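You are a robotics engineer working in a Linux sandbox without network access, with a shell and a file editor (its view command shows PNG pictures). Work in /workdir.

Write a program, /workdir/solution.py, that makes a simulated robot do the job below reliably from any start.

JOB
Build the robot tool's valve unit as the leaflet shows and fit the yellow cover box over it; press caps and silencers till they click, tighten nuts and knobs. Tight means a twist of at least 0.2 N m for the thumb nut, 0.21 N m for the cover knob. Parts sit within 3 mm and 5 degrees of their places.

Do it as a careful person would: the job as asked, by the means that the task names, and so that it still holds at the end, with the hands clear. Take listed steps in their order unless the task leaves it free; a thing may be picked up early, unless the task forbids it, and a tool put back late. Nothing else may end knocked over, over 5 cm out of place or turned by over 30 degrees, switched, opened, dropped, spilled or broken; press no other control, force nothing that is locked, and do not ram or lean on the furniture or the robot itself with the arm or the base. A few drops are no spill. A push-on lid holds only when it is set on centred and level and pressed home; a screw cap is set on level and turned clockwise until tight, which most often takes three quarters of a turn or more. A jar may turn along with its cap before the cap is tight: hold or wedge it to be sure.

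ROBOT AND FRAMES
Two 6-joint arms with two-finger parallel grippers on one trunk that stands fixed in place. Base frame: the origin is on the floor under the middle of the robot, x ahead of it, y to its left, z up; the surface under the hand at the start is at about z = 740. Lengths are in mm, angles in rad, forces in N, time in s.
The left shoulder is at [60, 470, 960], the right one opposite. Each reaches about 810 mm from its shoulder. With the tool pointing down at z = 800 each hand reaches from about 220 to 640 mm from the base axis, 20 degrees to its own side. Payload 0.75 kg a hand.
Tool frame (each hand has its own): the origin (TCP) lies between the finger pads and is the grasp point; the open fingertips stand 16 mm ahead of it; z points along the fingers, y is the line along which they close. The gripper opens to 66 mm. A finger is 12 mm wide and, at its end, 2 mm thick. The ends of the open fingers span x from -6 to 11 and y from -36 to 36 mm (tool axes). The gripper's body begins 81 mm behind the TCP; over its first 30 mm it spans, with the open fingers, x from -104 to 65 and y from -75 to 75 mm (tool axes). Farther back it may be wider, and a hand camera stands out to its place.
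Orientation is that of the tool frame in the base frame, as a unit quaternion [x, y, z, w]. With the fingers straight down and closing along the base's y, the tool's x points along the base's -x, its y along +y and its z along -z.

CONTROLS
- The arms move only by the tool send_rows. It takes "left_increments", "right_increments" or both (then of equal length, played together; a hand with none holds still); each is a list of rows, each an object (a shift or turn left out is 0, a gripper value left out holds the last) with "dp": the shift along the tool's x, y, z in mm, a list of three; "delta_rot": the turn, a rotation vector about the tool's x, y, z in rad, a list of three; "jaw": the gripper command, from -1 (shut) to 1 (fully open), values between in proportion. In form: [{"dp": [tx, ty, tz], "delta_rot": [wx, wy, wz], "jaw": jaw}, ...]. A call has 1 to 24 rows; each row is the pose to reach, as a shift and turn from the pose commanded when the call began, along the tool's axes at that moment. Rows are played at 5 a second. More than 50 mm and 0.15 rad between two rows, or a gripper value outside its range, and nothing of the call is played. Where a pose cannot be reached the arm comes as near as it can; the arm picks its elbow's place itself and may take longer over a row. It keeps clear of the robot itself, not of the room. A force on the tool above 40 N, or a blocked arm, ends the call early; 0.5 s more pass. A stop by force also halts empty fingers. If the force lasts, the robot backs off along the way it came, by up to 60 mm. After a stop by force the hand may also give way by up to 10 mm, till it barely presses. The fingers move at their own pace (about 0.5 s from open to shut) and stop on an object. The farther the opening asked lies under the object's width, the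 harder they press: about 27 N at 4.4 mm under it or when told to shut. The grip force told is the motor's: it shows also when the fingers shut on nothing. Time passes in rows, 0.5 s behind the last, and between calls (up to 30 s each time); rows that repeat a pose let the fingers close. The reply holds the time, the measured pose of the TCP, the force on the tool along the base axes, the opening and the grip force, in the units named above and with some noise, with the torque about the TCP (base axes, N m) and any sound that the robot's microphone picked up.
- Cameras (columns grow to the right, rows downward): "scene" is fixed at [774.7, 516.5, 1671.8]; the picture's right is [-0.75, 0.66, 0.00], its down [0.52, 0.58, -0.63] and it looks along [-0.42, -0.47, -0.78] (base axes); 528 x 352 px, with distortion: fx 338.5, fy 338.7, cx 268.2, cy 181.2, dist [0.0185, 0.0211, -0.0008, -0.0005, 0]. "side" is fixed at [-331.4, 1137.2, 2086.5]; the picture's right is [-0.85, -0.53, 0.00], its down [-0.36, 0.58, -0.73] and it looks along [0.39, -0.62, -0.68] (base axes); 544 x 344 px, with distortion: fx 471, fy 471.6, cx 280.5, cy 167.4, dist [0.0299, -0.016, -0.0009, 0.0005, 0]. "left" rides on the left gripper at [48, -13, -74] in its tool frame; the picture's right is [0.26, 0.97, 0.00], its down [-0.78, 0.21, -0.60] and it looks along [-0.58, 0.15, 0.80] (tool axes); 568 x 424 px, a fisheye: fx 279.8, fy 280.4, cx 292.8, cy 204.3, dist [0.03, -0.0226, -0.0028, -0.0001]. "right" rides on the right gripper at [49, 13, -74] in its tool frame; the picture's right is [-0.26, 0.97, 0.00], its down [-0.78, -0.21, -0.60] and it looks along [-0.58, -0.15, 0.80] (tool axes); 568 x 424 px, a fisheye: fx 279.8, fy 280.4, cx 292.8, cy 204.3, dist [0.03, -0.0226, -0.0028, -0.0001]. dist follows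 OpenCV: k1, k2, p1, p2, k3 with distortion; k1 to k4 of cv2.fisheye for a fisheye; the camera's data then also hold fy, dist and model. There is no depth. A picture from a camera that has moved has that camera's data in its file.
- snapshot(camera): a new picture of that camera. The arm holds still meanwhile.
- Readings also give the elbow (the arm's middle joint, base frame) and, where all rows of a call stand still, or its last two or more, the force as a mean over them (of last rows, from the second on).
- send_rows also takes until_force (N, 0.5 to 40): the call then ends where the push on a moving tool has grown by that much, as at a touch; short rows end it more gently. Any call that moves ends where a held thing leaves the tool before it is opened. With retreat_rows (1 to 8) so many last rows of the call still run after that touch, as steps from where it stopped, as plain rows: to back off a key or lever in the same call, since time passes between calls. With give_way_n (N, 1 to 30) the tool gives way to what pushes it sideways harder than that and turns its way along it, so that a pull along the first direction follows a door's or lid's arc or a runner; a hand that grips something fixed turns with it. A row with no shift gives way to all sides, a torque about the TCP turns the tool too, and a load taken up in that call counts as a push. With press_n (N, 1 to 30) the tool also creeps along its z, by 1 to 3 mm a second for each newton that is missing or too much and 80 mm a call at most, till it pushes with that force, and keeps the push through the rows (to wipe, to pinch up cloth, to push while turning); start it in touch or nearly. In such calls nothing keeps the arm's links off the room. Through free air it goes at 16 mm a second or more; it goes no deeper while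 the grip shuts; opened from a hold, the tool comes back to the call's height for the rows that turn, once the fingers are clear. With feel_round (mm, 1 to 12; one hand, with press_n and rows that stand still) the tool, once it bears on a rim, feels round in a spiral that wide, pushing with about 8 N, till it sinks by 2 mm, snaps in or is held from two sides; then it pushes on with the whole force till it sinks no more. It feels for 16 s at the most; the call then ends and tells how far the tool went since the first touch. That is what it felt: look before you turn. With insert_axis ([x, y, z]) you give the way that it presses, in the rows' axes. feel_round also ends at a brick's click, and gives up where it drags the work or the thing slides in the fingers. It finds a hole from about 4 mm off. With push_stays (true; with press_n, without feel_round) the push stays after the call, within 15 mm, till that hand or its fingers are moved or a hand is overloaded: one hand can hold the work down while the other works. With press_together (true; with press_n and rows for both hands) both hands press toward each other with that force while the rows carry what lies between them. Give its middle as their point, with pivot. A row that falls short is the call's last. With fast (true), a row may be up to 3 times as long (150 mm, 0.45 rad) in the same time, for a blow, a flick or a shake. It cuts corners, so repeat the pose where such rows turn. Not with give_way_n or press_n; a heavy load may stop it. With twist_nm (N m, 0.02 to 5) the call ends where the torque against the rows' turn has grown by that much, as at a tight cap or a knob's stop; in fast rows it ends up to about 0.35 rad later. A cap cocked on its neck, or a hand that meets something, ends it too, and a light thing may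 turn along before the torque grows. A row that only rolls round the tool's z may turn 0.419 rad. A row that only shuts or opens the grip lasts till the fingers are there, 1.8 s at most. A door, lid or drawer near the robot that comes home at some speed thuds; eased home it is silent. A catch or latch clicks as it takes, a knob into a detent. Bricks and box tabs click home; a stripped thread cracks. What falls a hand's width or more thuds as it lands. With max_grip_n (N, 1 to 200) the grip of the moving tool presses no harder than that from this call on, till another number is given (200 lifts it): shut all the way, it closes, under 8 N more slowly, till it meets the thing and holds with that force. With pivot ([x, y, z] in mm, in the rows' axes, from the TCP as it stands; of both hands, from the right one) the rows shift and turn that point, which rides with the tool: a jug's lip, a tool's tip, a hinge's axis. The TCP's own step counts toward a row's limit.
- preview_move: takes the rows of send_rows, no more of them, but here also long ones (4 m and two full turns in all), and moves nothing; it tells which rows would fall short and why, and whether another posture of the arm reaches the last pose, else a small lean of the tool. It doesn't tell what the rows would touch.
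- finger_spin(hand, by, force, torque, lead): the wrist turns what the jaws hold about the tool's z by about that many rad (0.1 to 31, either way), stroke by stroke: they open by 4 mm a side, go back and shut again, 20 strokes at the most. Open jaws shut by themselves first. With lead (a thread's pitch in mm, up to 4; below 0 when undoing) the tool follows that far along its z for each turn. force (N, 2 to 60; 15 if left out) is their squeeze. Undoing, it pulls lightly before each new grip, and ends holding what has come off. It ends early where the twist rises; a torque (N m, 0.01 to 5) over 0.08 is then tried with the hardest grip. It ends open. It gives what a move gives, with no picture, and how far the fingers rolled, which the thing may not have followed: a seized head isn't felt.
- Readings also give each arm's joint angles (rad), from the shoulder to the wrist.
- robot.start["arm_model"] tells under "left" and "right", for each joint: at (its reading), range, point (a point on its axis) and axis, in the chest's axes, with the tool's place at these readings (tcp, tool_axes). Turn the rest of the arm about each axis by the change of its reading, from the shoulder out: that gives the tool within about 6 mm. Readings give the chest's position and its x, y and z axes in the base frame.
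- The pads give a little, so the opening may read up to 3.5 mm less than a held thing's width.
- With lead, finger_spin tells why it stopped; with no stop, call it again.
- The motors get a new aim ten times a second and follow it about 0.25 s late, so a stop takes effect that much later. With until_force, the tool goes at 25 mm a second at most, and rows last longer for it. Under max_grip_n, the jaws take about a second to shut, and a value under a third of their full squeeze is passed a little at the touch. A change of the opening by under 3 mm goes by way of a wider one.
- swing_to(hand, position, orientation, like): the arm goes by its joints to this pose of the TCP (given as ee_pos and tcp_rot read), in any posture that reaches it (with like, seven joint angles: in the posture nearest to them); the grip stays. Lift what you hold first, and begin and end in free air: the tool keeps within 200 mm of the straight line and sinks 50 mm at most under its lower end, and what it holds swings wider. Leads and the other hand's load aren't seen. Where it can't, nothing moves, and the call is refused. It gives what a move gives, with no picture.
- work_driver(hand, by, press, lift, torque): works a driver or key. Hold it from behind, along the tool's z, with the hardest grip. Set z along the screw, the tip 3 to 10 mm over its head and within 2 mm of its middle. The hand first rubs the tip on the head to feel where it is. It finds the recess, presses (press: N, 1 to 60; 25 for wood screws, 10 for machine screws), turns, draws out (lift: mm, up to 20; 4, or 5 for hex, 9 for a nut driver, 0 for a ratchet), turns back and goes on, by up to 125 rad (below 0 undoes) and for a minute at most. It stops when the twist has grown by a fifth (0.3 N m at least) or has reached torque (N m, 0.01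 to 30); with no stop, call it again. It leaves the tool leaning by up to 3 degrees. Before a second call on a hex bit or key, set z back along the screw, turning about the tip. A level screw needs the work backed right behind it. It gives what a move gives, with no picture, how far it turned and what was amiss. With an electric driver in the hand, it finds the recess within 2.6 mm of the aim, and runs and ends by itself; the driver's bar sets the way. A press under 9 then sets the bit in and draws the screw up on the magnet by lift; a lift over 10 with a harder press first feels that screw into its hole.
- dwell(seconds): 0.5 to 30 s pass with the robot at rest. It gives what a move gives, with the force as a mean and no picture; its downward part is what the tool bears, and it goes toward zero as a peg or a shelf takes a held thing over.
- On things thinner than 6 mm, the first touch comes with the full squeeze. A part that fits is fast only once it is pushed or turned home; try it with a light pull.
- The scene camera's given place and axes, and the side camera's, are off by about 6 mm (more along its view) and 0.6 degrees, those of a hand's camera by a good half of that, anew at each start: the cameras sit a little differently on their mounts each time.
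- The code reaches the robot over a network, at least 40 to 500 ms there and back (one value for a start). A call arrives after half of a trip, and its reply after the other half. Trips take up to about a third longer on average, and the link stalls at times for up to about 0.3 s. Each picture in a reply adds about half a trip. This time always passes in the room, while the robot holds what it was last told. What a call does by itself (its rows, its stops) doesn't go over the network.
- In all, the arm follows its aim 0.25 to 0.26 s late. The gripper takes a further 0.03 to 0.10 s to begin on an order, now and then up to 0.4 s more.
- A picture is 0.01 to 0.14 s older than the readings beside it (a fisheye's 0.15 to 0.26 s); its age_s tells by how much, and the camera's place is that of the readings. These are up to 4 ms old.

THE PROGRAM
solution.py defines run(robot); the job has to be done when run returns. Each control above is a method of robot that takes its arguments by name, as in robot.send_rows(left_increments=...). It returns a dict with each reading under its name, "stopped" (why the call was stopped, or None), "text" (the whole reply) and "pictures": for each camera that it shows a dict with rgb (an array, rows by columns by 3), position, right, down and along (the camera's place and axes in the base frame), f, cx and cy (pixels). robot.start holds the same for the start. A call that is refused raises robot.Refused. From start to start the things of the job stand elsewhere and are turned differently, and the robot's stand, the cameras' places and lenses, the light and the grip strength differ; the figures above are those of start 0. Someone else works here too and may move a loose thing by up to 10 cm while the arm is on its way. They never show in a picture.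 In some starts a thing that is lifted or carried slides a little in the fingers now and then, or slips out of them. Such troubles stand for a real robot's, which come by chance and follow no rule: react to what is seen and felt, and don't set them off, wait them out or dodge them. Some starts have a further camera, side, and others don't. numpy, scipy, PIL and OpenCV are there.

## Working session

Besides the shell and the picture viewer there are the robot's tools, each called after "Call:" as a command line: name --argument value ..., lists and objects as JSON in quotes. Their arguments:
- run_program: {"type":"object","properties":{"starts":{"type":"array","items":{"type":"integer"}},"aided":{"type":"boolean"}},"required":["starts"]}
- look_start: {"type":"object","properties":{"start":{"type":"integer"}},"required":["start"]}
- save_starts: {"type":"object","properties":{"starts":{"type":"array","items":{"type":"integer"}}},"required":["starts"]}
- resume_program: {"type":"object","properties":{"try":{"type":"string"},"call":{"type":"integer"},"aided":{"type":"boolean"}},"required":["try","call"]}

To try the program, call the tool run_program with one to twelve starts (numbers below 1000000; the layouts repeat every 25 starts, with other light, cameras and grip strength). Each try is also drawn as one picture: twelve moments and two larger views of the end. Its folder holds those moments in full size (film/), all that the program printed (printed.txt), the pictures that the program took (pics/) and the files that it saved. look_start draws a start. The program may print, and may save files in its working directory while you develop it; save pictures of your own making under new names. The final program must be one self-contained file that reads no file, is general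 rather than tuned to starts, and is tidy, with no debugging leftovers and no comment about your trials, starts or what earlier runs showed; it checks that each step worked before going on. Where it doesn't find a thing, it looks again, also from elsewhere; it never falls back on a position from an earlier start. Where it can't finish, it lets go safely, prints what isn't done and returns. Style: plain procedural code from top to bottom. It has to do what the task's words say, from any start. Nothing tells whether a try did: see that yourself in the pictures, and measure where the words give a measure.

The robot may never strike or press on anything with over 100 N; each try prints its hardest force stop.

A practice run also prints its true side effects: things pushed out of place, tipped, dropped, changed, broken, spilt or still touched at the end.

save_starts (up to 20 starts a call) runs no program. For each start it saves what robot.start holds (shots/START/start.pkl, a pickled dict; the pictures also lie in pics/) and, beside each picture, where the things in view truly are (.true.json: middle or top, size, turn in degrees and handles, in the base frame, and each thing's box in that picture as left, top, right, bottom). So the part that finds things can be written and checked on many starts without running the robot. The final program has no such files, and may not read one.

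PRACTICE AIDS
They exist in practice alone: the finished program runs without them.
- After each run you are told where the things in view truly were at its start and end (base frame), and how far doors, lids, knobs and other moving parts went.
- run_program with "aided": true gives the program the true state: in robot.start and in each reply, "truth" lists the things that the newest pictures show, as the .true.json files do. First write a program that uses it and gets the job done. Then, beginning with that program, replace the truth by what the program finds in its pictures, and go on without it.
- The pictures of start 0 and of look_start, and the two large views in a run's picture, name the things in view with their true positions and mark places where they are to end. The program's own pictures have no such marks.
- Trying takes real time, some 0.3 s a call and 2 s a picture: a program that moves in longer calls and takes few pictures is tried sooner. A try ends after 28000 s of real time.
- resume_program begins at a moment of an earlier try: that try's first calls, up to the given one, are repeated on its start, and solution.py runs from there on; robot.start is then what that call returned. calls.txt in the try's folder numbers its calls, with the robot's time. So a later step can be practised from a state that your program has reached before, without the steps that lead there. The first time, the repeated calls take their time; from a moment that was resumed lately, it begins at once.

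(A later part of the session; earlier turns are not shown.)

```bash
cd /workdir; ls; wc -l src/*; cat src/e_arm.py
```

```text
dev
pics
runs
shots
solution.py
src
src_v1
src_v2
src_v3
src_v4
src_v5
src_v6
src_v7
src_v8
start0
tmp
   101 src/a_head.py
    75 src/b_solids.py
   181 src/b_things.py
    30 src/c_colours.py
   234 src/d_vision.py
   282 src/e_arm.py
   283 src/f_plan.py
   125 src/g_survey.py
   302 src/h_find.py
   445 src/i_handle.py
    59 src/j_run.py
    60 src/z_dev.py
  2177 total


# ------------------------------------------------------------------ the arms' geometry and its calibration

HANDS, SIDE = ("left", "right"), dict(left=1, right=-1)
SHOULDER = dict(left=np.array([60.0, 470, 960]), right=np.array([60.0, -470, 960]))
UPPER_ARM, FOREARM, HAND_LENGTH = np.array([60.0, 0, 300]), 300.0, 199.7
JOINT_LOW = np.array([-2.6, -1.2, 0.36, -1.5, 0.12, -2.95])
JOINT_HIGH = np.array([2.6, 1.2217, 3.0, 1.5, 2.17, 2.95])
LONGEST_LEVER, STRAIGHT_ELBOW = 640.0, 0.22

# What an arm's readings may be off by: six joints, the camera's shift and turn, the shoulder's shift and lean.
ERROR_SPREAD = np.array([1.0 * DEG] * 3 + [2.5 * DEG] * 3 + [2.0, 2.0, 3.0] + [0.35 * DEG] * 3 + [4.5, 2.5, 1.2] + [0.3 * DEG] * 2)


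def other_hand(hand):
    return HANDS[hand == "left"]


def tool_at(hand, joints):
    """The tool's pose as the robot reads it at these joint angles."""
    upper = about(2, joints[..., 0]) @ about(1, joints[..., 1])
    fore = upper @ about(1, joints[..., 2])
    frames = np.zeros(joints.shape[:-1] + (4, 4))
    frames[..., :3, :3] = fore @ about(2, joints[..., 3]) @ about(1, joints[..., 4]) @ about(2, joints[..., 5])
    frames[..., :3, 3] = SHOULDER[hand] + upper @ UPPER_ARM + FOREARM * fore[..., 2] + HAND_LENGTH * frames[..., :3, 2]
    frames[..., 3, 3] = 1
    return frames


def joints_at(hand, frames):
    """The joint angles for tool poses as read; too far away, the elbow comes out straight."""
    wrist = frames[..., :3, 3] - HAND_LENGTH * frames[..., :3, 2] - SHOULDER[hand]
    upper, crook = length(UPPER_ARM), np.arctan2(UPPER_ARM[0], UPPER_ARM[2])
    bend = np.arccos(np.clip(((wrist ** 2).sum(-1) - upper ** 2 - FOREARM ** 2) / (2 * upper * FOREARM), -1, 1))
    swing = np.arctan2(wrist[..., 1], wrist[..., 0])
    lean = (np.arctan2(np.hypot(wrist[..., 0], wrist[..., 1]), wrist[..., 2])
            - np.arctan2(FOREARM * np.sin(bend), upper + FOREARM * np.cos(bend)))
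    rest = np.swapaxes(about(2, swing) @ about(1, lean + bend), -1, -2) @ frames[..., :3, :3]
    return np.stack([swing, lean - crook, bend + crook, np.arctan2(rest[..., 1, 2], rest[..., 0, 2]),
                     np.arccos(np.clip(rest[..., 2, 2], -1, 1)), np.arctan2(rest[..., 2, 1], -rest[..., 2, 0])], -1)


def stand_of(arm):
    shoulder, errors = SHOULDER[arm["hand"]], arm["errors"]
    return pose(shoulder + errors[12:15], (errors[15], errors[16], 0)) @ pose(-shoulder)


def mount_of(arm):
    return arm["mount"] @ pose(arm["errors"][6:9], arm["errors"][9:12])


def tool_of(arm, joints=None):
    """Where the tool truly is, now or at these joint readings."""
    return stand_of(arm) @ tool_at(arm["hand"], (arm["joints"] if joints is None else joints) + arm["errors"][:6])


def joints_for(arm, frames):
    """The joint readings at which the tool truly has these poses."""
    return joints_at(arm["hand"], inverse(stand_of(arm)) @ np.asarray(frames)) - arm["errors"][:6]


def load_of(arm):
    return arm["held"]["kind"]["weight"] if arm["held"] else 0


def slack(arm, frames):
    """By how many rad tool poses keep off the nearest joint limit; below zero they are out of reach.

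    A load needs a well bent elbow, else the joints' friction reads as a force that stops the arm,
    and it must stay near enough to the shoulder to be lifted.
    """
    joints = joints_for(arm, frames)
    straightest = JOINT_LOW[2] - min(arm["errors"][2], 0) + 0.12 * load_of(arm)
    free = np.minimum(np.minimum(joints - JOINT_LOW, JOINT_HIGH - joints).min(-1), joints[..., 2] - straightest)
    lever = np.linalg.norm(np.asarray(frames)[..., :2, 3] - SHOULDER[arm["hand"]][:2], axis=-1)
    return np.minimum(free, (LONGEST_LEVER - lever) / 500) if load_of(arm) else free


def sighting(found, view, centre, floor):
    """What a fit says of the camera's pose, with its weight; centre is where the fit's leeway was set."""
    blur = np.diag(np.repeat(floor, 3) ** 2)
    return dict(joints=view["joints"], seen=inverse(view["pose"]) @ found["pose"] @ centre, centre=centre,
                weight=np.linalg.cholesky(np.linalg.inv(found["doubt"] + blur)))


def misfits(arm, place):
    """For each of an arm's sightings, how badly it agrees with the arm's errors and this place of the fixture."""
    mount = mount_of(arm)
    rows = [gaps(inverse(sight["centre"]) @ mount @ sight["seen"]) @ sight["weight"] for sight in arm["finger_sights"]]
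    if arm["sights"]:
        joints, seen, weight = (np.array([sight[key] for sight in arm["sights"]]) for key in ("joints", "seen", "weight"))
        fixture = pose((place[0], place[1], TABLE_Z), Z * place[2]) @ arm["sights"][0]["centre"]
        rows += list(np.einsum("ni,nij->nj", gaps(inverse(fixture) @ tool_of(arm, joints) @ mount @ seen), weight))
    return np.reshape(rows, (-1, 6))


def calibrate(job):
    """Finds both arms' errors and the fixture's place from all sightings."""
    size = len(ERROR_SPREAD)
    spread = np.concatenate([ERROR_SPREAD, ERROR_SPREAD, (40, 40, 0.12 * DEG)])
    expected = np.concatenate([np.zeros(2 * size), job["fixture_guess"][:2], [0]])
    values = np.concatenate([job["left"]["errors"], job["right"]["errors"], job["fixture"][:2, 3], turn_of(job["fixture"])[2:]])
    for tolerance in (1e3, 20, 5, 5):
        normal, pull = np.diag(spread ** -2.0), (values - expected) / spread ** 2
        for first, hand in zip((0, size), HANDS):
            own = np.r_[first:first + size, 2 * size:2 * size + 3]
            tried = np.array([misfits(dict(job[hand], errors=each[:size]), each[size:])
                              for each in np.vstack([values[own], values[own] + np.diag(spread[own] / 1000)])])
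            weight = np.repeat(1 / (1 + (tried[0] ** 2).sum(1) / tolerance ** 2), 6)
            slope = (tried[1:] - tried[0]).reshape(size + 3, -1) * 1000 / spread[own, None]
            normal[np.ix_(own, own)] += (slope * weight) @ slope.T
            pull[own] += slope @ (weight * tried[0].ravel())
        values = values - np.linalg.solve(normal, pull)
    job["left"]["errors"], job["right"]["errors"] = values[:size], values[size:2 * size]
    job["fixture"] = pose((values[-3], values[-2], TABLE_Z), Z * values[-1])


# ------------------------------------------------------------------ moving

OPEN = 66.0
STIFFNESS = np.array([250e3, 250e3, 250e3, 80e3, 80e3, 80e3])  # N mm per rad
OWN_WEIGHT = np.array([0, 10, 6, 1.6, 1.6, 0])  # N at the tool that would bend each joint as the arm's own weight does


class Slipped(Exception):
    """The part has left the fingers."""


def read_pose(reply, hand):
    return pose(reply[hand + "_ee_pos"], Rotation.from_quat(reply[hand + "_tcp_rot"]).as_matrix())


def camera_pose(picture):
    axes = np.array([picture["right"], picture["down"], picture["along"]]).T
    return pose(picture["position"], Rotation.from_matrix(axes).as_matrix())


def new_arm(start, hand):
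    read = read_pose(start, hand)
    return dict(hand=hand, joints=joints_at(hand, read), command=joints_at(hand, read), unsure=1.0,
                errors=np.zeros(len(ERROR_SPREAD)), mount=inverse(read) @ camera_pose(start["pictures"][hand]),
                sights=[], finger_sights=[], opening=OPEN, width=OPEN, held=None, table=None, parked=False)


def joint_play(joints):
    """How far the command has to lead each joint before its friction yields."""
    load = 0.55 * np.sin(joints[1] + 0.2) + 0.45 * np.sin(joints[1] + joints[2])
    return np.array([2.6, 3.5 + 11.5 * max(load, 0.2), 8.0, 3.3, 3.6, 3.2]) / 1000


def joint_give(arm, joints, push):
    """How far the command has to lead each joint for the tool to carry its load and push down with a force."""
    levers = (tool_at(arm["hand"], joints) - tool_at(arm["hand"], joints + 1e-4 * np.eye(6)))[:, 2, 3] / 1e-4
    return (push - OWN_WEIGHT - load_of(arm)) * levers / STIFFNESS


def note_readings(job, reply):
    for hand in HANDS:
        job[hand].update(joints=joints_at(hand, read_pose(reply, hand)), width=reply[hand + "_width"])
    for sound in re.findall("snap|pop", reply["text"].partition("heard:")[2]):
        job["clicked"] = sound == "snap"


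def bend_elbow(job, arm):
    """Swings an elbow back that has gone straight or through to the other side, from where rows cannot draw the hand in."""
    joints = arm["joints"] + (0.46 - arm["joints"][2]) * np.array([0, -0.5, 1, 0, -0.5, 0])
    arm.update(command=np.minimum(joints + joint_give(arm, joints, 0), JOINT_HIGH), unsure=1.0)
    goal = tool_at(arm["hand"], arm["command"])
    reply = job["robot"].swing_to(hand=arm["hand"], position=goal[:3, 3].tolist(), like=np.insert(arm["command"], 2, 0).tolist(),
                                  orientation=Rotation.from_matrix(goal[:3, :3]).as_quat().tolist())
    note_readings(job, reply)
    trace_call(job, arm, reply, "ELBOW %s" % reply[arm["hand"] + "_joint angles"], 0)  # DEV


def send(job, arm, steps, **options):
    """Plays rows with one hand and notes where the arms have got to."""
    rows = [dict(dp=step[:3, 3].tolist(), delta_rot=turn_of(step).tolist(), jaw=2 * arm["opening"] / OPEN - 1) for step in steps]
    reply = job["robot"].send_rows(**{arm["hand"] + "_increments": rows}, **options)
    note_readings(job, reply)
    trace_call(job, arm, reply, options, len(rows))  # DEV
    reply["short"] = bool(reply["stopped"]) or "out of reach" in reply["text"]
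    if reply["short"]:
        arm.update(command=arm["joints"] + (0 if reply["stopped"] else joint_give(arm, arm["joints"], 0)),
                   unsure=0.5 if "torque grew" in reply["text"] else 5.0)
    if reply[arm["hand"] + "_joint angles"][3] < STRAIGHT_ELBOW:
        reply["short"] = True
        bend_elbow(job, arm)
    if arm["held"] and arm["opening"] == 0 and arm["width"] < arm["held"]["width"] - 4.5:
        raise Slipped
    return reply


def set_fingers(job, arm, opening):
    arm["opening"] = opening
    arm["side"] = np.zeros(6)  # DEV
    send(job, arm, [np.eye(4)])


def rows_between(hand, start, aim, most_turn):
    """Joint angles from a start on to an aim, in steps that one row each can take."""
    for count in itertools.count(1):
        joints = np.linspace(start, aim, count + 1)
        frames = tool_at(hand, joints)
        steps = gaps(np.linalg.inv(frames[:-1]) @ frames[1:]).reshape(-1, 2, 3)
        if (np.linalg.norm(steps, axis=2) < (45, most_turn)).all() and abs(aim - start).max() < 0.7 * count:
            return list(joints[1:])


def play(job, arm, path, opening=None, push=None, **options):
    """Sends the tool along true poses, leading each joint by its play so that it keeps to them.

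    push: with how many N it bears down, at all poses or at each. Without it the tool is taken to end in
    free air, and where the joints come to rest there tells how far the command has drifted.
    """
    hand, start = arm["hand"], arm["joints"]
    goals = np.clip(np.unwrap(np.vstack([start, joints_for(arm, path)]), axis=0)[1:], JOINT_LOW - 0.03, JOINT_HIGH)
    arm["opening"] = arm["opening"] if opening is None else opening
    arm["goal"] = path[-1]  # DEV
    last, side, commands = start + joint_give(arm, start, 0), np.zeros(6), [arm["command"]]
    for joints, force in zip(goals, np.broadcast_to(0 if push is None else push, len(path))):
        bent = joints + joint_give(arm, joints, force)
        side, last = np.clip(side + (bent - last) / 0.001, -1, 1), bent
        commands += rows_between(hand, commands[-1], bent + side * joint_play(joints), 0.38 if options.get("fast") else 0.135)
    text = ""
    for first in range(0, len(commands) - 1, 24):
        some = np.array(commands[first:first + 25])
        arm["command"] = some[-1]
        arm["side"] = side * (push is None) * (first + 25 >= len(commands))  # DEV
        reply = send(job, arm, inverse(tool_at(hand, some[0])) @ tool_at(hand, some[1:]), **options)
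        text += reply["text"]
        if reply["short"]:
            return dict(reply, text=text)
    arm["unsure"] += 0.03 + (length(goals[-1] - start) / 0.6) ** 2
    if push is None:
        arm["unsure"] /= 1 + arm["unsure"]
        arm["command"] = arm["command"] - arm["unsure"] * np.clip(goals[-1] - arm["joints"], -0.06, 0.06) * (abs(side) > 0.9)
    return dict(reply, text=text)


def between(arm, start, goal, pace=32.0):
    """Poses on the way to a goal, with all joints turning evenly."""
    ends = joints_for(arm, [start, goal])
    fine = tool_of(arm, np.linspace(*ends, 21))
    steps = gaps(np.linalg.inv(fine[:-1]) @ fine[1:]).reshape(-1, 2, 3)
    count = int(20 * (np.linalg.norm(steps, axis=2) / (pace, 0.11)).max()) + 1
    return list(tool_of(arm, np.linspace(*ends, count + 1)[1:]))


def straight(start, goal, pace):
    """Poses on the straight line to a goal nearby."""
    shift, turn = goal[:3, 3] - start[:3, 3], turn_of(goal @ inverse(start))
    count = int(max(length(shift) / pace, length(turn) / 0.08)) + 1
    return [shifted(turned(start, share * turn, start[:3, 3]), share * shift) for share in np.arange(1, count + 1) / count]


def within_reach(arm, frame, margin=0.04):
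    """The pose drawn in or pushed out as far as it takes to be reached; the elbow keeps a wider margin than the other joints."""
    out = unit((frame[:3, 3] - SHOULDER[arm["hand"]]) * (1, 1, 0))
    shifts = sorted(range(-200, 120, 4), key=abs)
    frames = np.array([shifted(frame, out * shift) for shift in shifts])
    free = np.minimum(slack(arm, frames), (joints_for(arm, frames)[:, 2] - JOINT_LOW[2]) / 5)
    return frames[np.argmax(np.minimum(free, margin))]


def table_span(job):
    return np.maximum(job["fixture"][:2, 3] + TABLE_SPAN, (185, -np.inf))


def look(job, arm):
    """A new picture of a hand's camera, placed by the calibration."""
    picture = job["robot"].snapshot(camera=arm["hand"])["pictures"][arm["hand"]]
    arm["joints"] = joints_at(arm["hand"], camera_pose(picture) @ inverse(arm["mount"]))
    view = make_view(picture, tool_of(arm) @ mount_of(arm), table_span(job), arm["table"])
    view.update(joints=arm["joints"], hand=arm["hand"], width=arm["width"], other_joints=job[other_hand(arm["hand"])]["joints"])
    arm["table"] = view["table"]
    trace_picture(job, arm, picture, view)  # DEV
    return view


def own_fingers(job, view):
    return fingers(round(view["width"])), view["pose"] @ inverse(mount_of(job[view["hand"]]))
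```

```bash
cd /workdir; cat dev/x_elbow.py; cat dev/build_with.sh; cat dev/build.py; ls runs | tail -20
```

```text
def run(robot):
    job=resume(robot,'028_start601',56); arm=job['right']
    r=robot.dwell(seconds=0.5); say(r['text']); note_readings(job,r)
    for h in HANDS: job[h]['command']=job[h]['joints']+joint_give(job[h],job[h]['joints'],0)
    try:
        say(travel(job,arm,PARKED['right']))
    except robot.Refused as e: say('refused',e)
#!/bin/bash
cd /workdir; python dev/build.py; cat $1 >> solution.py
import sys,glob,re
final='final' in sys.argv
out=''
for f in sorted(glob.glob('/workdir/src/[a-z]_*.py')):
    if final and 'z_dev' in f: continue
    s=open(f).read()
    if final: s=''.join(l for l in s.splitlines(True) if not l.rstrip().endswith('# DEV'))
    out+=('\n\n' if out else '')+s.strip('\n')+'\n'
if final: out=re.sub(r',\n\s+\)',')',out)
open('/workdir/solution.py','w').write(out); compile(out,'solution.py','exec'); print(len(out.splitlines()),'lines')
027_start511
027_start514
027_start515
027_start517
027_start520
027_start523
028_start600
028_start601
028_start602
028_start605
028_start606
028_start610
028_start613
028_start614
028_start616
028_start619
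028_start621
028_start624
029_start601
030_start601
```

```bash
cd /workdir; cat src/a_head.py src/f_plan.py src/g_survey.py
```

```text
"""Builds the valve unit as the leaflet shows it and fits the cover over it.

Every part is modelled as a few convex solids. The hand cameras find parts, the
fixture and the part in the hand by fitting these models to the pictures, so each
move is made relative to what is seen. Lengths are in mm, angles in rad.
"""
import contextlib
import functools
import itertools
import re

import cv2
import numpy as np
from scipy.spatial import ConvexHull
from scipy.spatial.transform import Rotation

cv2.setNumThreads(1)

TABLE_Z = 740.0
TABLE_SPAN = np.array([(-225.0, -635), (490, 635)])  # from the fixture
DEG = np.pi / 180
X, Y, Z = np.eye(3)


# ------------------------------------------------------------------ poses (4 x 4 matrices)

def pose(place=(0, 0, 0), turn=(0, 0, 0)):
    """A pose from a position and a rotation vector or matrix."""
    turn = np.asarray(turn, float)
    frame = np.eye(4)
    frame[:3, :3] = turn if turn.ndim == 2 else cv2.Rodrigues(turn)[0]
    frame[:3, 3] = place
    return frame


def spin(axis, angle):
    return pose(turn=axis * angle)


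def turns_round(count):
    return np.array([spin(Z, k * 2 * np.pi / count) for k in range(count)])


def inverse(frame):
    return pose(-frame[:3, 3] @ frame[:3, :3], frame[:3, :3].T)


def carry(frame, points):
    return np.asarray(points, float) @ frame[:3, :3].T + frame[:3, 3]


def turn_of(frame):
    return Rotation.from_matrix(frame[:3, :3]).as_rotvec()


def shifted(frame, shift):
    return pose(frame[:3, 3] + shift, frame[:3, :3])


def turned(frame, turn, pivot):
    """The pose after a turn (rotation vector) about a point."""
    return pose(pivot, turn) @ pose(-np.asarray(pivot, float)) @ frame


def gaps(frames):
    """Shifts and small turns by which poses differ from no move."""
    skew = frames[..., :3, :3] - np.swapaxes(frames[..., :3, :3], -1, -2)
    return np.concatenate([frames[..., :3, 3], skew[..., [2, 0, 1], [1, 2, 0]] / 2], -1)


def length(vector):
    return float(np.linalg.norm(vector))


def unit(vectors):
    return vectors / (np.linalg.norm(vectors, axis=-1, keepdims=True) + 1e-12)


def wrap(angle):
    return (angle + np.pi) % (2 * np.pi) - np.pi


def angle_between(one, other):
    return float(np.arccos(np.clip(unit(one) @ unit(other), -1, 1)))


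def about(axis, angles):
    """Rotation matrices about the x (0), y (1) or z (2) axis."""
    one, two = (axis + 1) % 3, (axis + 2) % 3
    turns = np.zeros(np.shape(angles) + (3, 3))
    turns[..., axis, axis] = 1
    turns[..., one, one] = turns[..., two, two] = np.cos(angles)
    turns[..., two, one] = np.sin(angles)
    turns[..., one, two] = -turns[..., two, one]
    return turns


def tool_pose(place, yaw=0.0, tilt=0.0):
    """Fingers down, turned about the vertical, then tilted towards the way the camera faces."""
    return pose(place, about(2, yaw) @ about(1, -tilt) @ np.diag([-1.0, 1, -1]))


# ------------------------------------------------------------------ keeping clear of things

MAP_LOW, MAP_SHAPE = np.array([40.0, -790]), (900, 1580)
MARGINS = (0, 1, 2, 4, 7, 12, 18)
PARKED = dict(left=tool_pose((290, 500, 1010)), right=tool_pose((290, -500, 1010)))


def scene_of(job, *without):
    """Everything that stands on the table, as (model, pose)."""
    scene = [(FIXTURE, job["fixture"])] + job["others"]
    return scene + [(part["kind"]["model"], part["pose"]) for part in job["parts"] if not any(part is one for one in without)]


def height_map(scene):
    """For every square mm of the table, how high a point must be to keep each of the margins."""
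    top = np.zeros(MAP_SHAPE, np.int16)
    for model, frame in scene:
        for piece in model:
            corners = carry(frame, piece["corners"])[:, :2] - MAP_LOW
            low, high = np.clip([corners.min(0), corners.max(0) + 1], 0, MAP_SHAPE).astype(int)
            cells = np.moveaxis(np.mgrid[low[0]:high[0], low[1]:high[1]], 0, -1) + MAP_LOW
            normals = piece["planes"][:, :3] @ frame[:3, :3].T
            rise = np.where(abs(normals[:, 2]) < 1e-6, 1e-6, normals[:, 2])
            heights = (normals @ frame[:3, 3] - piece["planes"][:, 3] - cells @ normals[:, :2].T) / rise - TABLE_Z
            roof, floor = heights[..., rise > 0].min(-1), heights[..., rise < 0].max(-1)
            patch = top[low[0]:high[0], low[1]:high[1]]
            patch[:] = np.maximum(patch, np.where(roof >= floor, 4 * roof, 0))
    levels = []
    for margin in range(MARGINS[-1] + 1):
        if margin in MARGINS:
            levels.append(top + (2 if margin < 10 else 4) * margin)
        top = cv2.dilate(top, cv2.getStructuringElement(cv2.MORPH_RECT if margin % 2 else cv2.MORPH_CROSS, (3, 3)))
    return np.array(levels)


def room(heights, points):
    """For sets of points (set, xyz, point): the widest of the margins that all of a set keep; -1 where one touches."""
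    row, column = (np.clip(points[:, k] - float(MAP_LOW[k] - 0.5), 0, MAP_SHAPE[k] - 1).astype(np.int32) for k in (0, 1))
    cells, rises, flat = row * MAP_SHAPE[1] + column, 4 * (points[:, 2] - TABLE_Z), heights.reshape(len(MARGINS), -1)
    near = np.nonzero(flat[-1].take(cells) > rises)
    kept = np.full(len(points), len(MARGINS))
    np.minimum.at(kept, near[0], (flat.take(cells[near], 1) <= rises[near]).sum(0))
    return np.array((-1,) + MARGINS)[kept]


def hand_room(arm, heights, frames, opening, load=np.zeros((0, 3)), thinning=1):
    """The margin that hand, forearm and load keep at each of these tool poses."""
    own = np.float32(np.concatenate([hand_points(round(opening))[::thinning], load]).T)
    around = np.array([(0, 0, -40), (25, 25, -30), (25, -25, -30), (-25, 25, -30), (-25, -25, -30)])
    joints = joints_at(arm["hand"], frames)
    along = (about(2, joints[:, 0]) @ about(1, joints[:, 1] + joints[:, 2]))[..., 2:]
    forearm = frames[:, :3, 3:] - HAND_LENGTH * frames[:, :3, 2:3] - along * np.arange(0, 240, 15)
    found = [np.zeros(0)]
    for first in range(0, len(frames), 30 * thinning):
        some = slice(first, first + 30 * thinning)
        hand = np.float32(frames[some, :3, :3]) @ own + np.float32(frames[some, :3, 3:])
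        found.append(room(heights, np.concatenate([hand] + [np.float32(forearm[some] + step[:, None]) for step in around], 2)))
    return np.concatenate(found)


def route(arm, heights, goal, lowest=0):
    """A way to a pose: up, across as low as is safe, and down. None where there is none."""
    held, opening, load = arm["held"], OPEN, np.zeros((0, 3))
    if held:
        opening, load = arm["width"], carry(held["in_hand"], np.concatenate([held["kind"]["skin"]["points"], held["kind"]["corners"]]))
        load = np.concatenate([load, load - 0.15 * np.ptp(held["kind"]["corners"][:, 2]) * held["in_hand"][:3, 2]])
    start, best = tool_of(arm), (0, None)
    for level in range(max(lowest, 790), 1100, 30):
        high = [within_reach(arm, shifted(end, Z * (level - end[2, 3]))) if level > end[2, 3] + 8 else end for end in (start, goal)]
        across = between(arm, *high)
        up = straight(start, high[0], 25) + [high[0]] if high[0] is not start else []
        down = [high[1]] + straight(high[1], goal, 25) if high[1] is not goal else []
        path = np.array(up + across + down)
        slanted = [step for step in up + down if min(length(step[:2, 3] - end[:2, 3]) for end in (start, goal)) > 6]
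        margin = hand_room(arm, heights, np.array(between(arm, *high, 14) + slanted), opening, load).min()
        if slack(arm, path).min() > min(0.005, slack(arm, start)) and margin > best[0]:
            best = (margin, list(path))
        if best[0] == MARGINS[-1]:
            break
    return best[1]


def whole_arm(arm, joints):
    upper, shoulder = about(2, joints[0]) @ about(1, joints[1]), SHOULDER[arm["hand"]]
    return [(UPPER_LIMB, pose(shoulder, upper)), (LOWER_LIMB, pose(shoulder + upper @ UPPER_ARM, upper @ about(1, joints[2]))),
            (WHOLE_HAND, tool_of(arm, joints))]


def heights_for(job, arm):
    """The height map of all that an arm has to keep clear of, the other arm too."""
    other = job[other_hand(arm["hand"])]
    return height_map(scene_of(job, arm["held"]) + ([] if other["parked"] else whole_arm(other, other["joints"])))


def travel(job, arm, goal, opening=None):
    """Takes the tool to a pose over the top of everything, the other arm out of the way; returns whether it got there."""
    other = job[other_hand(arm["hand"])]
    if not other["parked"] and goal is not PARKED[arm["hand"]] and not other["held"]:
        travel(job, other, PARKED[other["hand"]])
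    heights = heights_for(job, arm)
    for lowest in (0, 0, 970, 1030):
        path = route(arm, heights, goal, lowest)
        if path is None:
            say("no route", goal[:3, 3])  # DEV
            return False
        arm["parked"] = False
        if not play(job, arm, path + path[-1:], opening)["stopped"] and length(tool_of(arm)[:3, 3] - goal[:3, 3]) < 25:
            arm["parked"] = goal is PARKED[arm["hand"]]
            return True
    return False


# ------------------------------------------------------------------ choosing grips

ROOM_COST = np.array([np.inf, 6.0, 2.5, 1.2, 0.5, 0.2, 0.0, 0.0])
TAKING, LEAVING = (16, 9), (10, 5)
REGRIP_COST = 5.0


def rise_for(kind, frame, tool):
    """How far above a grip the tool stops to look."""
    return max(carry(frame, kind["corners"])[:, 2].max() + 18 - carry(tool, (3, 0, 16))[2], 35)


def perched(kind, frame):
    """Whether a part at this pose stands on something other than the table."""
    return carry(frame, kind["corners"])[:, 2].min() > TABLE_Z + 2.5


def crowding(frames, points):
    """What it costs to come near the robot's own base, which the robot keeps about a centimetre from."""
    beyond = frames[:, ::2, :3] @ points.T + frames[:, ::2, 3:] - ROBOT_BASE[0]["corners"].max(0)[::2, None]
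    return 0.3 * np.clip(11 - beyond.max(1).min(1), 0, 8)


def grip_costs(arm, heights, kind, frame, fitting=False, thinning=1, yaws=24):
    """For each grip on a part at this pose: the least cost, and the tool pose, opening and stroke that go with it."""
    arm, turns = dict(arm, held=dict(kind=kind)), turns_round(yaws) if kind["round"] else kind["turns"]
    tools = frame @ turns @ np.array([grip["tool"] for grip in kind["grips"]])[:, None]
    above = tools + np.outer((0, 0, kind["approach"] if fitting else 50, 0), (0, 0, 0, 1))
    free, joints = np.minimum(slack(arm, tools), slack(arm, above)), joints_for(arm, above)
    lean, askew = np.arccos(np.clip(-tools[..., 2, 2], -1, 1)), abs(tools[..., 2, 1])
    allowed = [[grip["fits"] or not fitting] for grip in kind["grips"]] & (free > 0.03 * fitting) & (askew < 0.7) & (lean < 68 * DEG)
    costs = np.where(allowed, (1 + 1.8 * fitting) * (lean / (40 * DEG)) ** 2, np.inf)
    costs += 3 * askew + 8 * np.maximum(0.15 - free, 0) + 4 * (free < 0.03) + (3 + kind["weight"]) * np.maximum(0.9 + 0.07 * kind["weight"] - joints[..., 2], 0)
    widths = np.array([grip["width"] for grip in kind["grips"]])[:, None] + np.zeros(costs.shape)
    extra, openings, strokes = np.full(costs.shape, np.inf), np.zeros(costs.shape), np.zeros(costs.shape)
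    for rank, spare in enumerate(LEAVING if fitting else TAKING):
        for width in np.unique(widths):
            some = np.isfinite(costs) & (widths == width) & (extra > 0.6 * rank)
            opening = min(width + spare, OPEN)
            margins = hand_room(arm, heights, tools[some], opening, thinning=thinning)
            tight = ROOM_COST[np.searchsorted((-1,) + MARGINS, margins)] + 0.6 * rank
            tight += crowding(tools[some], hand_points(round(opening))[::3 + 2 * thinning])
            openings[some] = np.where(tight < extra[some], opening, openings[some])
            extra[some] = np.minimum(tight, extra[some])
    if fitting and kind["fixing"] == "screw":
        usable = unbroken = (free > 0.12) & (joints[..., 2] > 0.8) & (extra < 1.5)
        for step in range(1, len(turns)):
            unbroken = unbroken & np.roll(usable, step, 1)
            strokes += unbroken * 2 * np.pi / len(turns)
        costs += np.where(strokes > 0.5, 10 / (strokes + 1e-9), np.inf)
    else:
        costs += 0.15 * abs(joints[..., 5]) + 0.75 * (not fitting and perched(kind, frame))
    each, best = np.arange(len(costs)), np.argmin(costs + extra, 1)
    found = dict(cost=costs + extra, tool=tools, opening=openings, stroke=strokes, lean=lean, roll=joints[..., 5])
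    return {key: values[each, best] for key, values in found.items()}


def grips_at(job, heights, kind, frame, fitting=False, thinning=1):
    """grip_costs for both hands; where a round part is hard to get at, more finely."""
    for yaws in (24, 72):
        both = [grip_costs(job[hand], heights, kind, frame, fitting, thinning, yaws) for hand in HANDS]
        if min(each["cost"].min() for each in both) < 4 or thinning > 1 or fitting or not kind["round"]:
            break
    return dict({key: np.array([each[key] for each in both]) for key in both[0]}, frame=frame, rough=thinning > 1)


def carrying_costs(kind, source, ends):
    """What each grip costs at each end; a heavy part also swings out of level when a leaning hand rolls on the way."""
    costs, rolls = (np.array([end[key] for end in ends]) for key in ("cost", "roll"))
    return costs + 6 * kind["weight"] * source["lean"] * (1 - np.cos((rolls - source["roll"]) / 2))


def free_spots(heights, part, ledge=0):
    """Poses in which a part could rest on open table, upright or on its side if it lies so, where both arms reach well.

    ledge: the height of what it may partly stand on.
    """
    kind = part["kind"]
    open_table = cv2.distanceTransform((heights[0] <= 4 * ledge).astype(np.uint8), cv2.DIST_L2, 3)
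    spots = np.mgrid[220:620:10, -430:500:10].reshape(2, -1).T
    far = np.max([np.linalg.norm(spots - SHOULDER[hand][:2], axis=1) for hand in HANDS], 0)
    handy = np.minimum(open_table[tuple((spots - MAP_LOW).astype(int).T)], 60) - 0.12 * np.maximum(far, 560)
    choices = [(np.eye(4), [0] if kind["round"] else np.arange(0, 360 / len(kind["turns"]), 30))]
    lying = [rest for rest in kind["lying"] if abs(rest[2, 2]) < 0.2]
    if lying and part["pose"][2, 2] < 0.9:
        choices.append((max(lying, key=lambda rest: rest[2, :3] @ part["pose"][2, :3] > 0.7), np.arange(0, 360, 30)))
    frames = []
    for rest, yaws in choices:
        for yaw in yaws:
            frame = spin(Z, yaw * DEG) @ rest
            foot = (carry(frame, kind["skin"]["points"])[:, :2] + (spots - MAP_LOW)[:, None]).astype(np.int32)
            merit = np.where(open_table[foot[..., 0], foot[..., 1]].min(1) > 12, handy, -np.inf)
            lifts = heights[0][foot[..., 0], foot[..., 1]].max(1) / 8
            for _ in range(max(4, 12 // len(yaws))):
                best = np.argmax(merit)
                if np.isfinite(merit[best]) and (lifts[best] > 0) == (ledge > 0):
                    frames.append(shifted(frame, (*spots[best], TABLE_Z + lifts[best])))
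                merit[np.linalg.norm(spots - spots[best], axis=1) < 55] = -np.inf
    return frames


def plan_move(job, part, seat, regrips=True, aside=False, coming=()):
    """The best next move for a part: straight to its seat, or to a spot from which new grips get it there.

    coming: what will stand on the table before the part is taken again.
    """
    kind, heights = part["kind"], height_map(scene_of(job, part))
    holding = np.array([[job[hand]["held"] is part] for hand in HANDS])
    if holding.any():
        kind = dict(kind, grips=kind["grips"] + [dict(tool=inverse(part["in_hand"]), width=part["width"], cost=0.0, fits=True)])
    own = np.array([grip["cost"] for grip in kind["grips"]])
    source = grips_at(job, heights, kind, part["pose"])
    heights = np.maximum(heights, height_map(coming)) if coming else heights
    ends = [grips_at(job, heights, kind, job["fixture"] @ seat, True)]
    taking = source["cost"] + own + [[0.3 * job[hand]["parked"]] for hand in HANDS]
    if holding.any():
        taking = np.where(holding & (np.arange(len(own)) == len(own) - 1), 0, np.inf)
    if aside or regrips and (taking + carrying_costs(kind, source, ends)).min() > taking.min() + ends[0]["cost"].min() + REGRIP_COST + 1:
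        spots = free_spots(heights, part) + (free_spots(heights, part, 14) if kind is COVER else [])
        ends += [grips_at(job, heights, kind, spot, thinning=13) for spot in spots]
    while True:
        steps = np.array([(end["cost"] + own + carrying_costs(kind, end, ends)).min((1, 2)) for end in ends]) + REGRIP_COST
        onward = np.r_[0, steps[1:, 0]]
        for _ in range(2):
            onward = np.minimum(onward, (steps + onward).min(1))
        onward[0] = np.inf if aside else 0
        total = taking + carrying_costs(kind, source, ends) + onward[:, None, None]
        end, hand, grip = np.unravel_index(np.argmin(total), total.shape)
        if not ends[end]["rough"]:
            break
        ends[end] = grips_at(job, heights, kind, ends[end]["frame"])
    halts, onward[0] = [end], 0
    while halts[-1] and len(halts) < 4:
        halts.append(np.argmin(steps[halts[-1]] + onward))
    held = part["in_hand"] if holding.any() else inverse(source["tool"][hand, grip]) @ part["pose"]
    return dict(cost=total.min(), arm=job[HANDS[hand]], part=part, grip=inverse(held), width=kind["grips"][grip]["width"],
                origin=part["pose"], final=end == 0, opening=source["opening"][hand, grip], seat=ends[end]["tool"][hand, grip] @ held,
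                release=ends[end]["opening"][hand, grip], stroke=ends[end]["stroke"][hand, grip], halts=[ends[k]["frame"] for k in halts],
                least=(taking.min(1), ends[0]["cost"].min(1)),  # DEV
                )


def best_move(job, kind, seat):
    """The cheapest move towards a seat among the loose parts of a kind, or None. One that lies on the seat comes first."""
    parts = [part for part in job["parts"] if part["kind"] is kind and not part["placed"]]
    parts = [part for part in parts if length((middle_of(part) - carry(job["fixture"] @ seat, kind["middle"]))[:2]) < 20] or parts
    for regrips, limit in ((False, REGRIP_COST + 2), (True, np.inf)):
        moves = [move for move in (plan_move(job, part, seat, regrips) for part in parts) if move["cost"] < limit]
        if moves:
            return min(moves, key=lambda each: each["cost"])
    return None


def clearing_move(job, kind, cleared):
    """A move that takes a later part out of this step's way, or from where this step's parts would bar the way to it; else None."""
    later = [part for part in job["parts"] if NAMES.index(part["kind"]["name"]) > NAMES.index(kind["name"])]
    fitted, halts = [(kind["model"], job["fixture"] @ seat) for seat in kind["seats"]], []
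    if kind is COVER:
        move = best_move(dict(job, parts=[part for part in job["parts"] if part["kind"] is not KNOB]), kind, kind["seats"][0])
        halts = [(kind["model"], frame) for frame in move["halts"]] if move else []
    for part in later:
        if (length((part["pose"] - job["fixture"])[:2, 3]) < 270 or halts) and not any(part is each for each in cleared):
            heights = height_map(scene_of(job, part))
            then = grips_at(job, np.maximum(heights, height_map(fitted)), part["kind"], part["pose"])["cost"].min()
            barred = then > 4 and then > grips_at(job, heights, part["kind"], part["pose"])["cost"].min() + 2
            if barred or room(height_map(halts), carry(part["pose"], part["kind"]["corners"] + 30 * Z).T[None])[0] < MARGINS[-1]:
                move = plan_move(job, part, part["kind"]["seats"][0], aside=True, coming=fitted + halts)
                if np.isfinite(move["cost"]):
                    return move
    return None

# ------------------------------------------------------------------ finding the fixture

FIXTURE_CENTRE = pose((0, 0, 45))


def guess_fixture(pictures):
    """The fixture's rough place, from where any of the cameras sees blue on the table."""
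    grid = np.moveaxis(np.mgrid[200:700:4, -450:450:4, 760:761], 0, -1)[:, :, 0].astype(float)
    seen = np.zeros(grid.shape[:2], np.float32)
    for picture in pictures:
        pixels = project(lens(picture, camera_pose(picture)), grid).astype(np.float32)
        red, green, blue = np.moveaxis(cv2.remap(picture["rgb"], pixels, None, cv2.INTER_LINEAR).astype(float), -1, 0)
        seen[(blue > 1.25 * red) & (blue > 1.1 * green) & (blue > 40)] = 1
    share = cv2.blur(seen, (67, 51), borderType=cv2.BORDER_CONSTANT)
    return grid[share >= 0.97 * share.max()].mean(0)


def fit_roughly(view, model, frame, around, centre, prior, reach):
    """Like fit, for a model that may lie many pixels off."""
    shift, _ = best_shift(view, model, frame, around, reach)
    pixel = project(view, carry(frame, centre))
    aimed = turned(frame, np.cross(rays(view, pixel), rays(view, pixel + shift)), view["pose"][:3, 3])
    return fit(view, model, aimed, around, prior, (12, 7, 3.5, 2), frame)


def sight_fingers(job, view):
    """Learns how the camera sits on the hand from the fingers' outlines."""
    arm = job[view["hand"]]
    model, tool = own_fingers(job, view)
    centre = pose(carry(inverse(tool), view["pose"][:3, 3]))
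    prior = leeway(tool @ centre, 4.0, 0.5 * DEG)
    best = dict(share=0.0)
    for start in itertools.product((0, -3, 3), (0,), (0, -3, 3)):
        found = fit_roughly(view, model, tool @ pose(start), [], (0, 0, -15), prior, 24)
        best = max(best, found, key=lambda each: each["share"])
        if best["share"] > 0.75:
            break
    say("fingers", best["share"], best["count"], gaps(inverse(tool @ centre) @ best["pose"] @ centre))  # DEV
    if best["share"] > 0.6:
        arm["finger_sights"].append(sighting(best, view, centre, (0.5, 0.15 * DEG)))


def sight_fixture(job, view):
    """Adds the fixture, as this picture shows it, to the calibration; returns whether it was found."""
    arm = job[view["hand"]]
    found = fit_roughly(view, FIXTURE, job["fixture"], [own_fingers(job, view)], (0, 0, 30),
                        leeway(job["fixture"] @ FIXTURE_CENTRE, 25, 4 * DEG), 21 if arm["sights"] else 54)
    say("fixture", found["share"], found["count"], gaps(inverse(job["fixture"] @ FIXTURE_CENTRE) @ found["pose"] @ FIXTURE_CENTRE) / [1, 1, 1, DEG, DEG, DEG])  # DEV
    if found["share"] < 0.55 or found["count"] < 200:
        return False
    arm["sights"].append(sighting(found, view, FIXTURE_CENTRE, (0.25, 0.05 * DEG)))
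    calibrate(job)
    return True


def aimed_at(arm, target, distance, yaw, tilt, slant=0.3):
    """The tool pose that shows a point at a distance, slant rad from the tool's z, in the clear above the fingers."""
    turn = tool_pose((0, 0, 0), yaw, tilt)
    eye = arm["mount"][:3, 3]
    way = Z * np.cos(slant) - unit(eye * (1, 1, 0)) * np.sin(slant)
    return shifted(turn, target - carry(turn, eye + distance * way))


def bearing(arm, point):
    """The direction from the shoulder to a point."""
    out = point - SHOULDER[arm["hand"]]
    return np.arctan2(out[1], out[0])


def calibration_tour(job, arm):
    """Looks at the fixture from several sides, since only that shows the offsets of the joints."""
    views = []
    for yaw, tilt, distance in ((0, -8, 370), (20, 0, 320), (90, -5, 290), (100, 20, 300), (20, 30, 320), (-60, 15, 290)):
        middle = carry(job["fixture"], (0, 0, 40))
        goal = aimed_at(arm, middle, distance, bearing(arm, middle) + SIDE[arm["hand"]] * yaw * DEG, tilt * DEG, 0.27)
        if travel(job, arm, within_reach(arm, goal)):
            views.append(look(job, arm))
            if len(arm["finger_sights"]) < 2:
                sight_fingers(job, views[-1])
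            sight_fixture(job, views[-1])
    return views


SURVEY = dict(left=((110, 190), (110, 460), (-40, 520), (-40, 280), (-190, 150), (-190, 420)),
              right=((110, -110), (90, -350), (-190, -350), (-190, -100)))


def survey_tour(job, arm, yaw=0.0):
    """Pictures of this arm's half of the table."""
    views = []
    for offset in SURVEY[arm["hand"]]:
        x, y = np.maximum(job["fixture"][:2, 3] + offset, (235, -np.inf))
        if travel(job, arm, within_reach(arm, tool_pose((x, y, 1010), yaw)), OPEN):
            views.append(look(job, arm))
            if not job["parts"] and in_picture(views[-1], project(views[-1], job["fixture"][:3, 3]), 20):
                sight_fixture(job, views[-1])
    return views


def survey_again(job, turn):
    """Pictures of the whole table, with the hands turned aside."""
    return [view for hand in HANDS for view in survey_tour(job, job[hand], -SIDE[hand] * turn)]


def views_round(job, place, distance):
    """Pictures of a place from up to three sides, taken by the nearer arm."""
    arm = job[min(HANDS, key=lambda hand: length(place - SHOULDER[hand]))]
    heights, views = height_map(scene_of(job)), []
    for yaw in (0, -45, 45):
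        goals = [aimed_at(arm, place, farther * distance, bearing(arm, place) + yaw * DEG, tilt * DEG)
                 for farther in (1, 1.25, 1.6) for tilt in (8, 20, -8, 35, -25, 50)]
        goals = np.array(goals + [within_reach(arm, goal, 0.06) for goal in goals[::6]])
        goals = goals[(slack(arm, goals) > 0.05) & (hand_room(arm, heights, goals, OPEN) == MARGINS[-1])]
        if any(travel(job, arm, goal, OPEN) for goal in goals[:2]):
            views.append(look(job, arm))
    return views


def placed_anew(job, views):
    """The views with their cameras where the latest calibration puts them."""
    for view in views:
        arm = job[view["hand"]]
        view.update(pose=tool_of(arm, view["joints"]) @ mount_of(arm), span=table_span(job))
    return views
```

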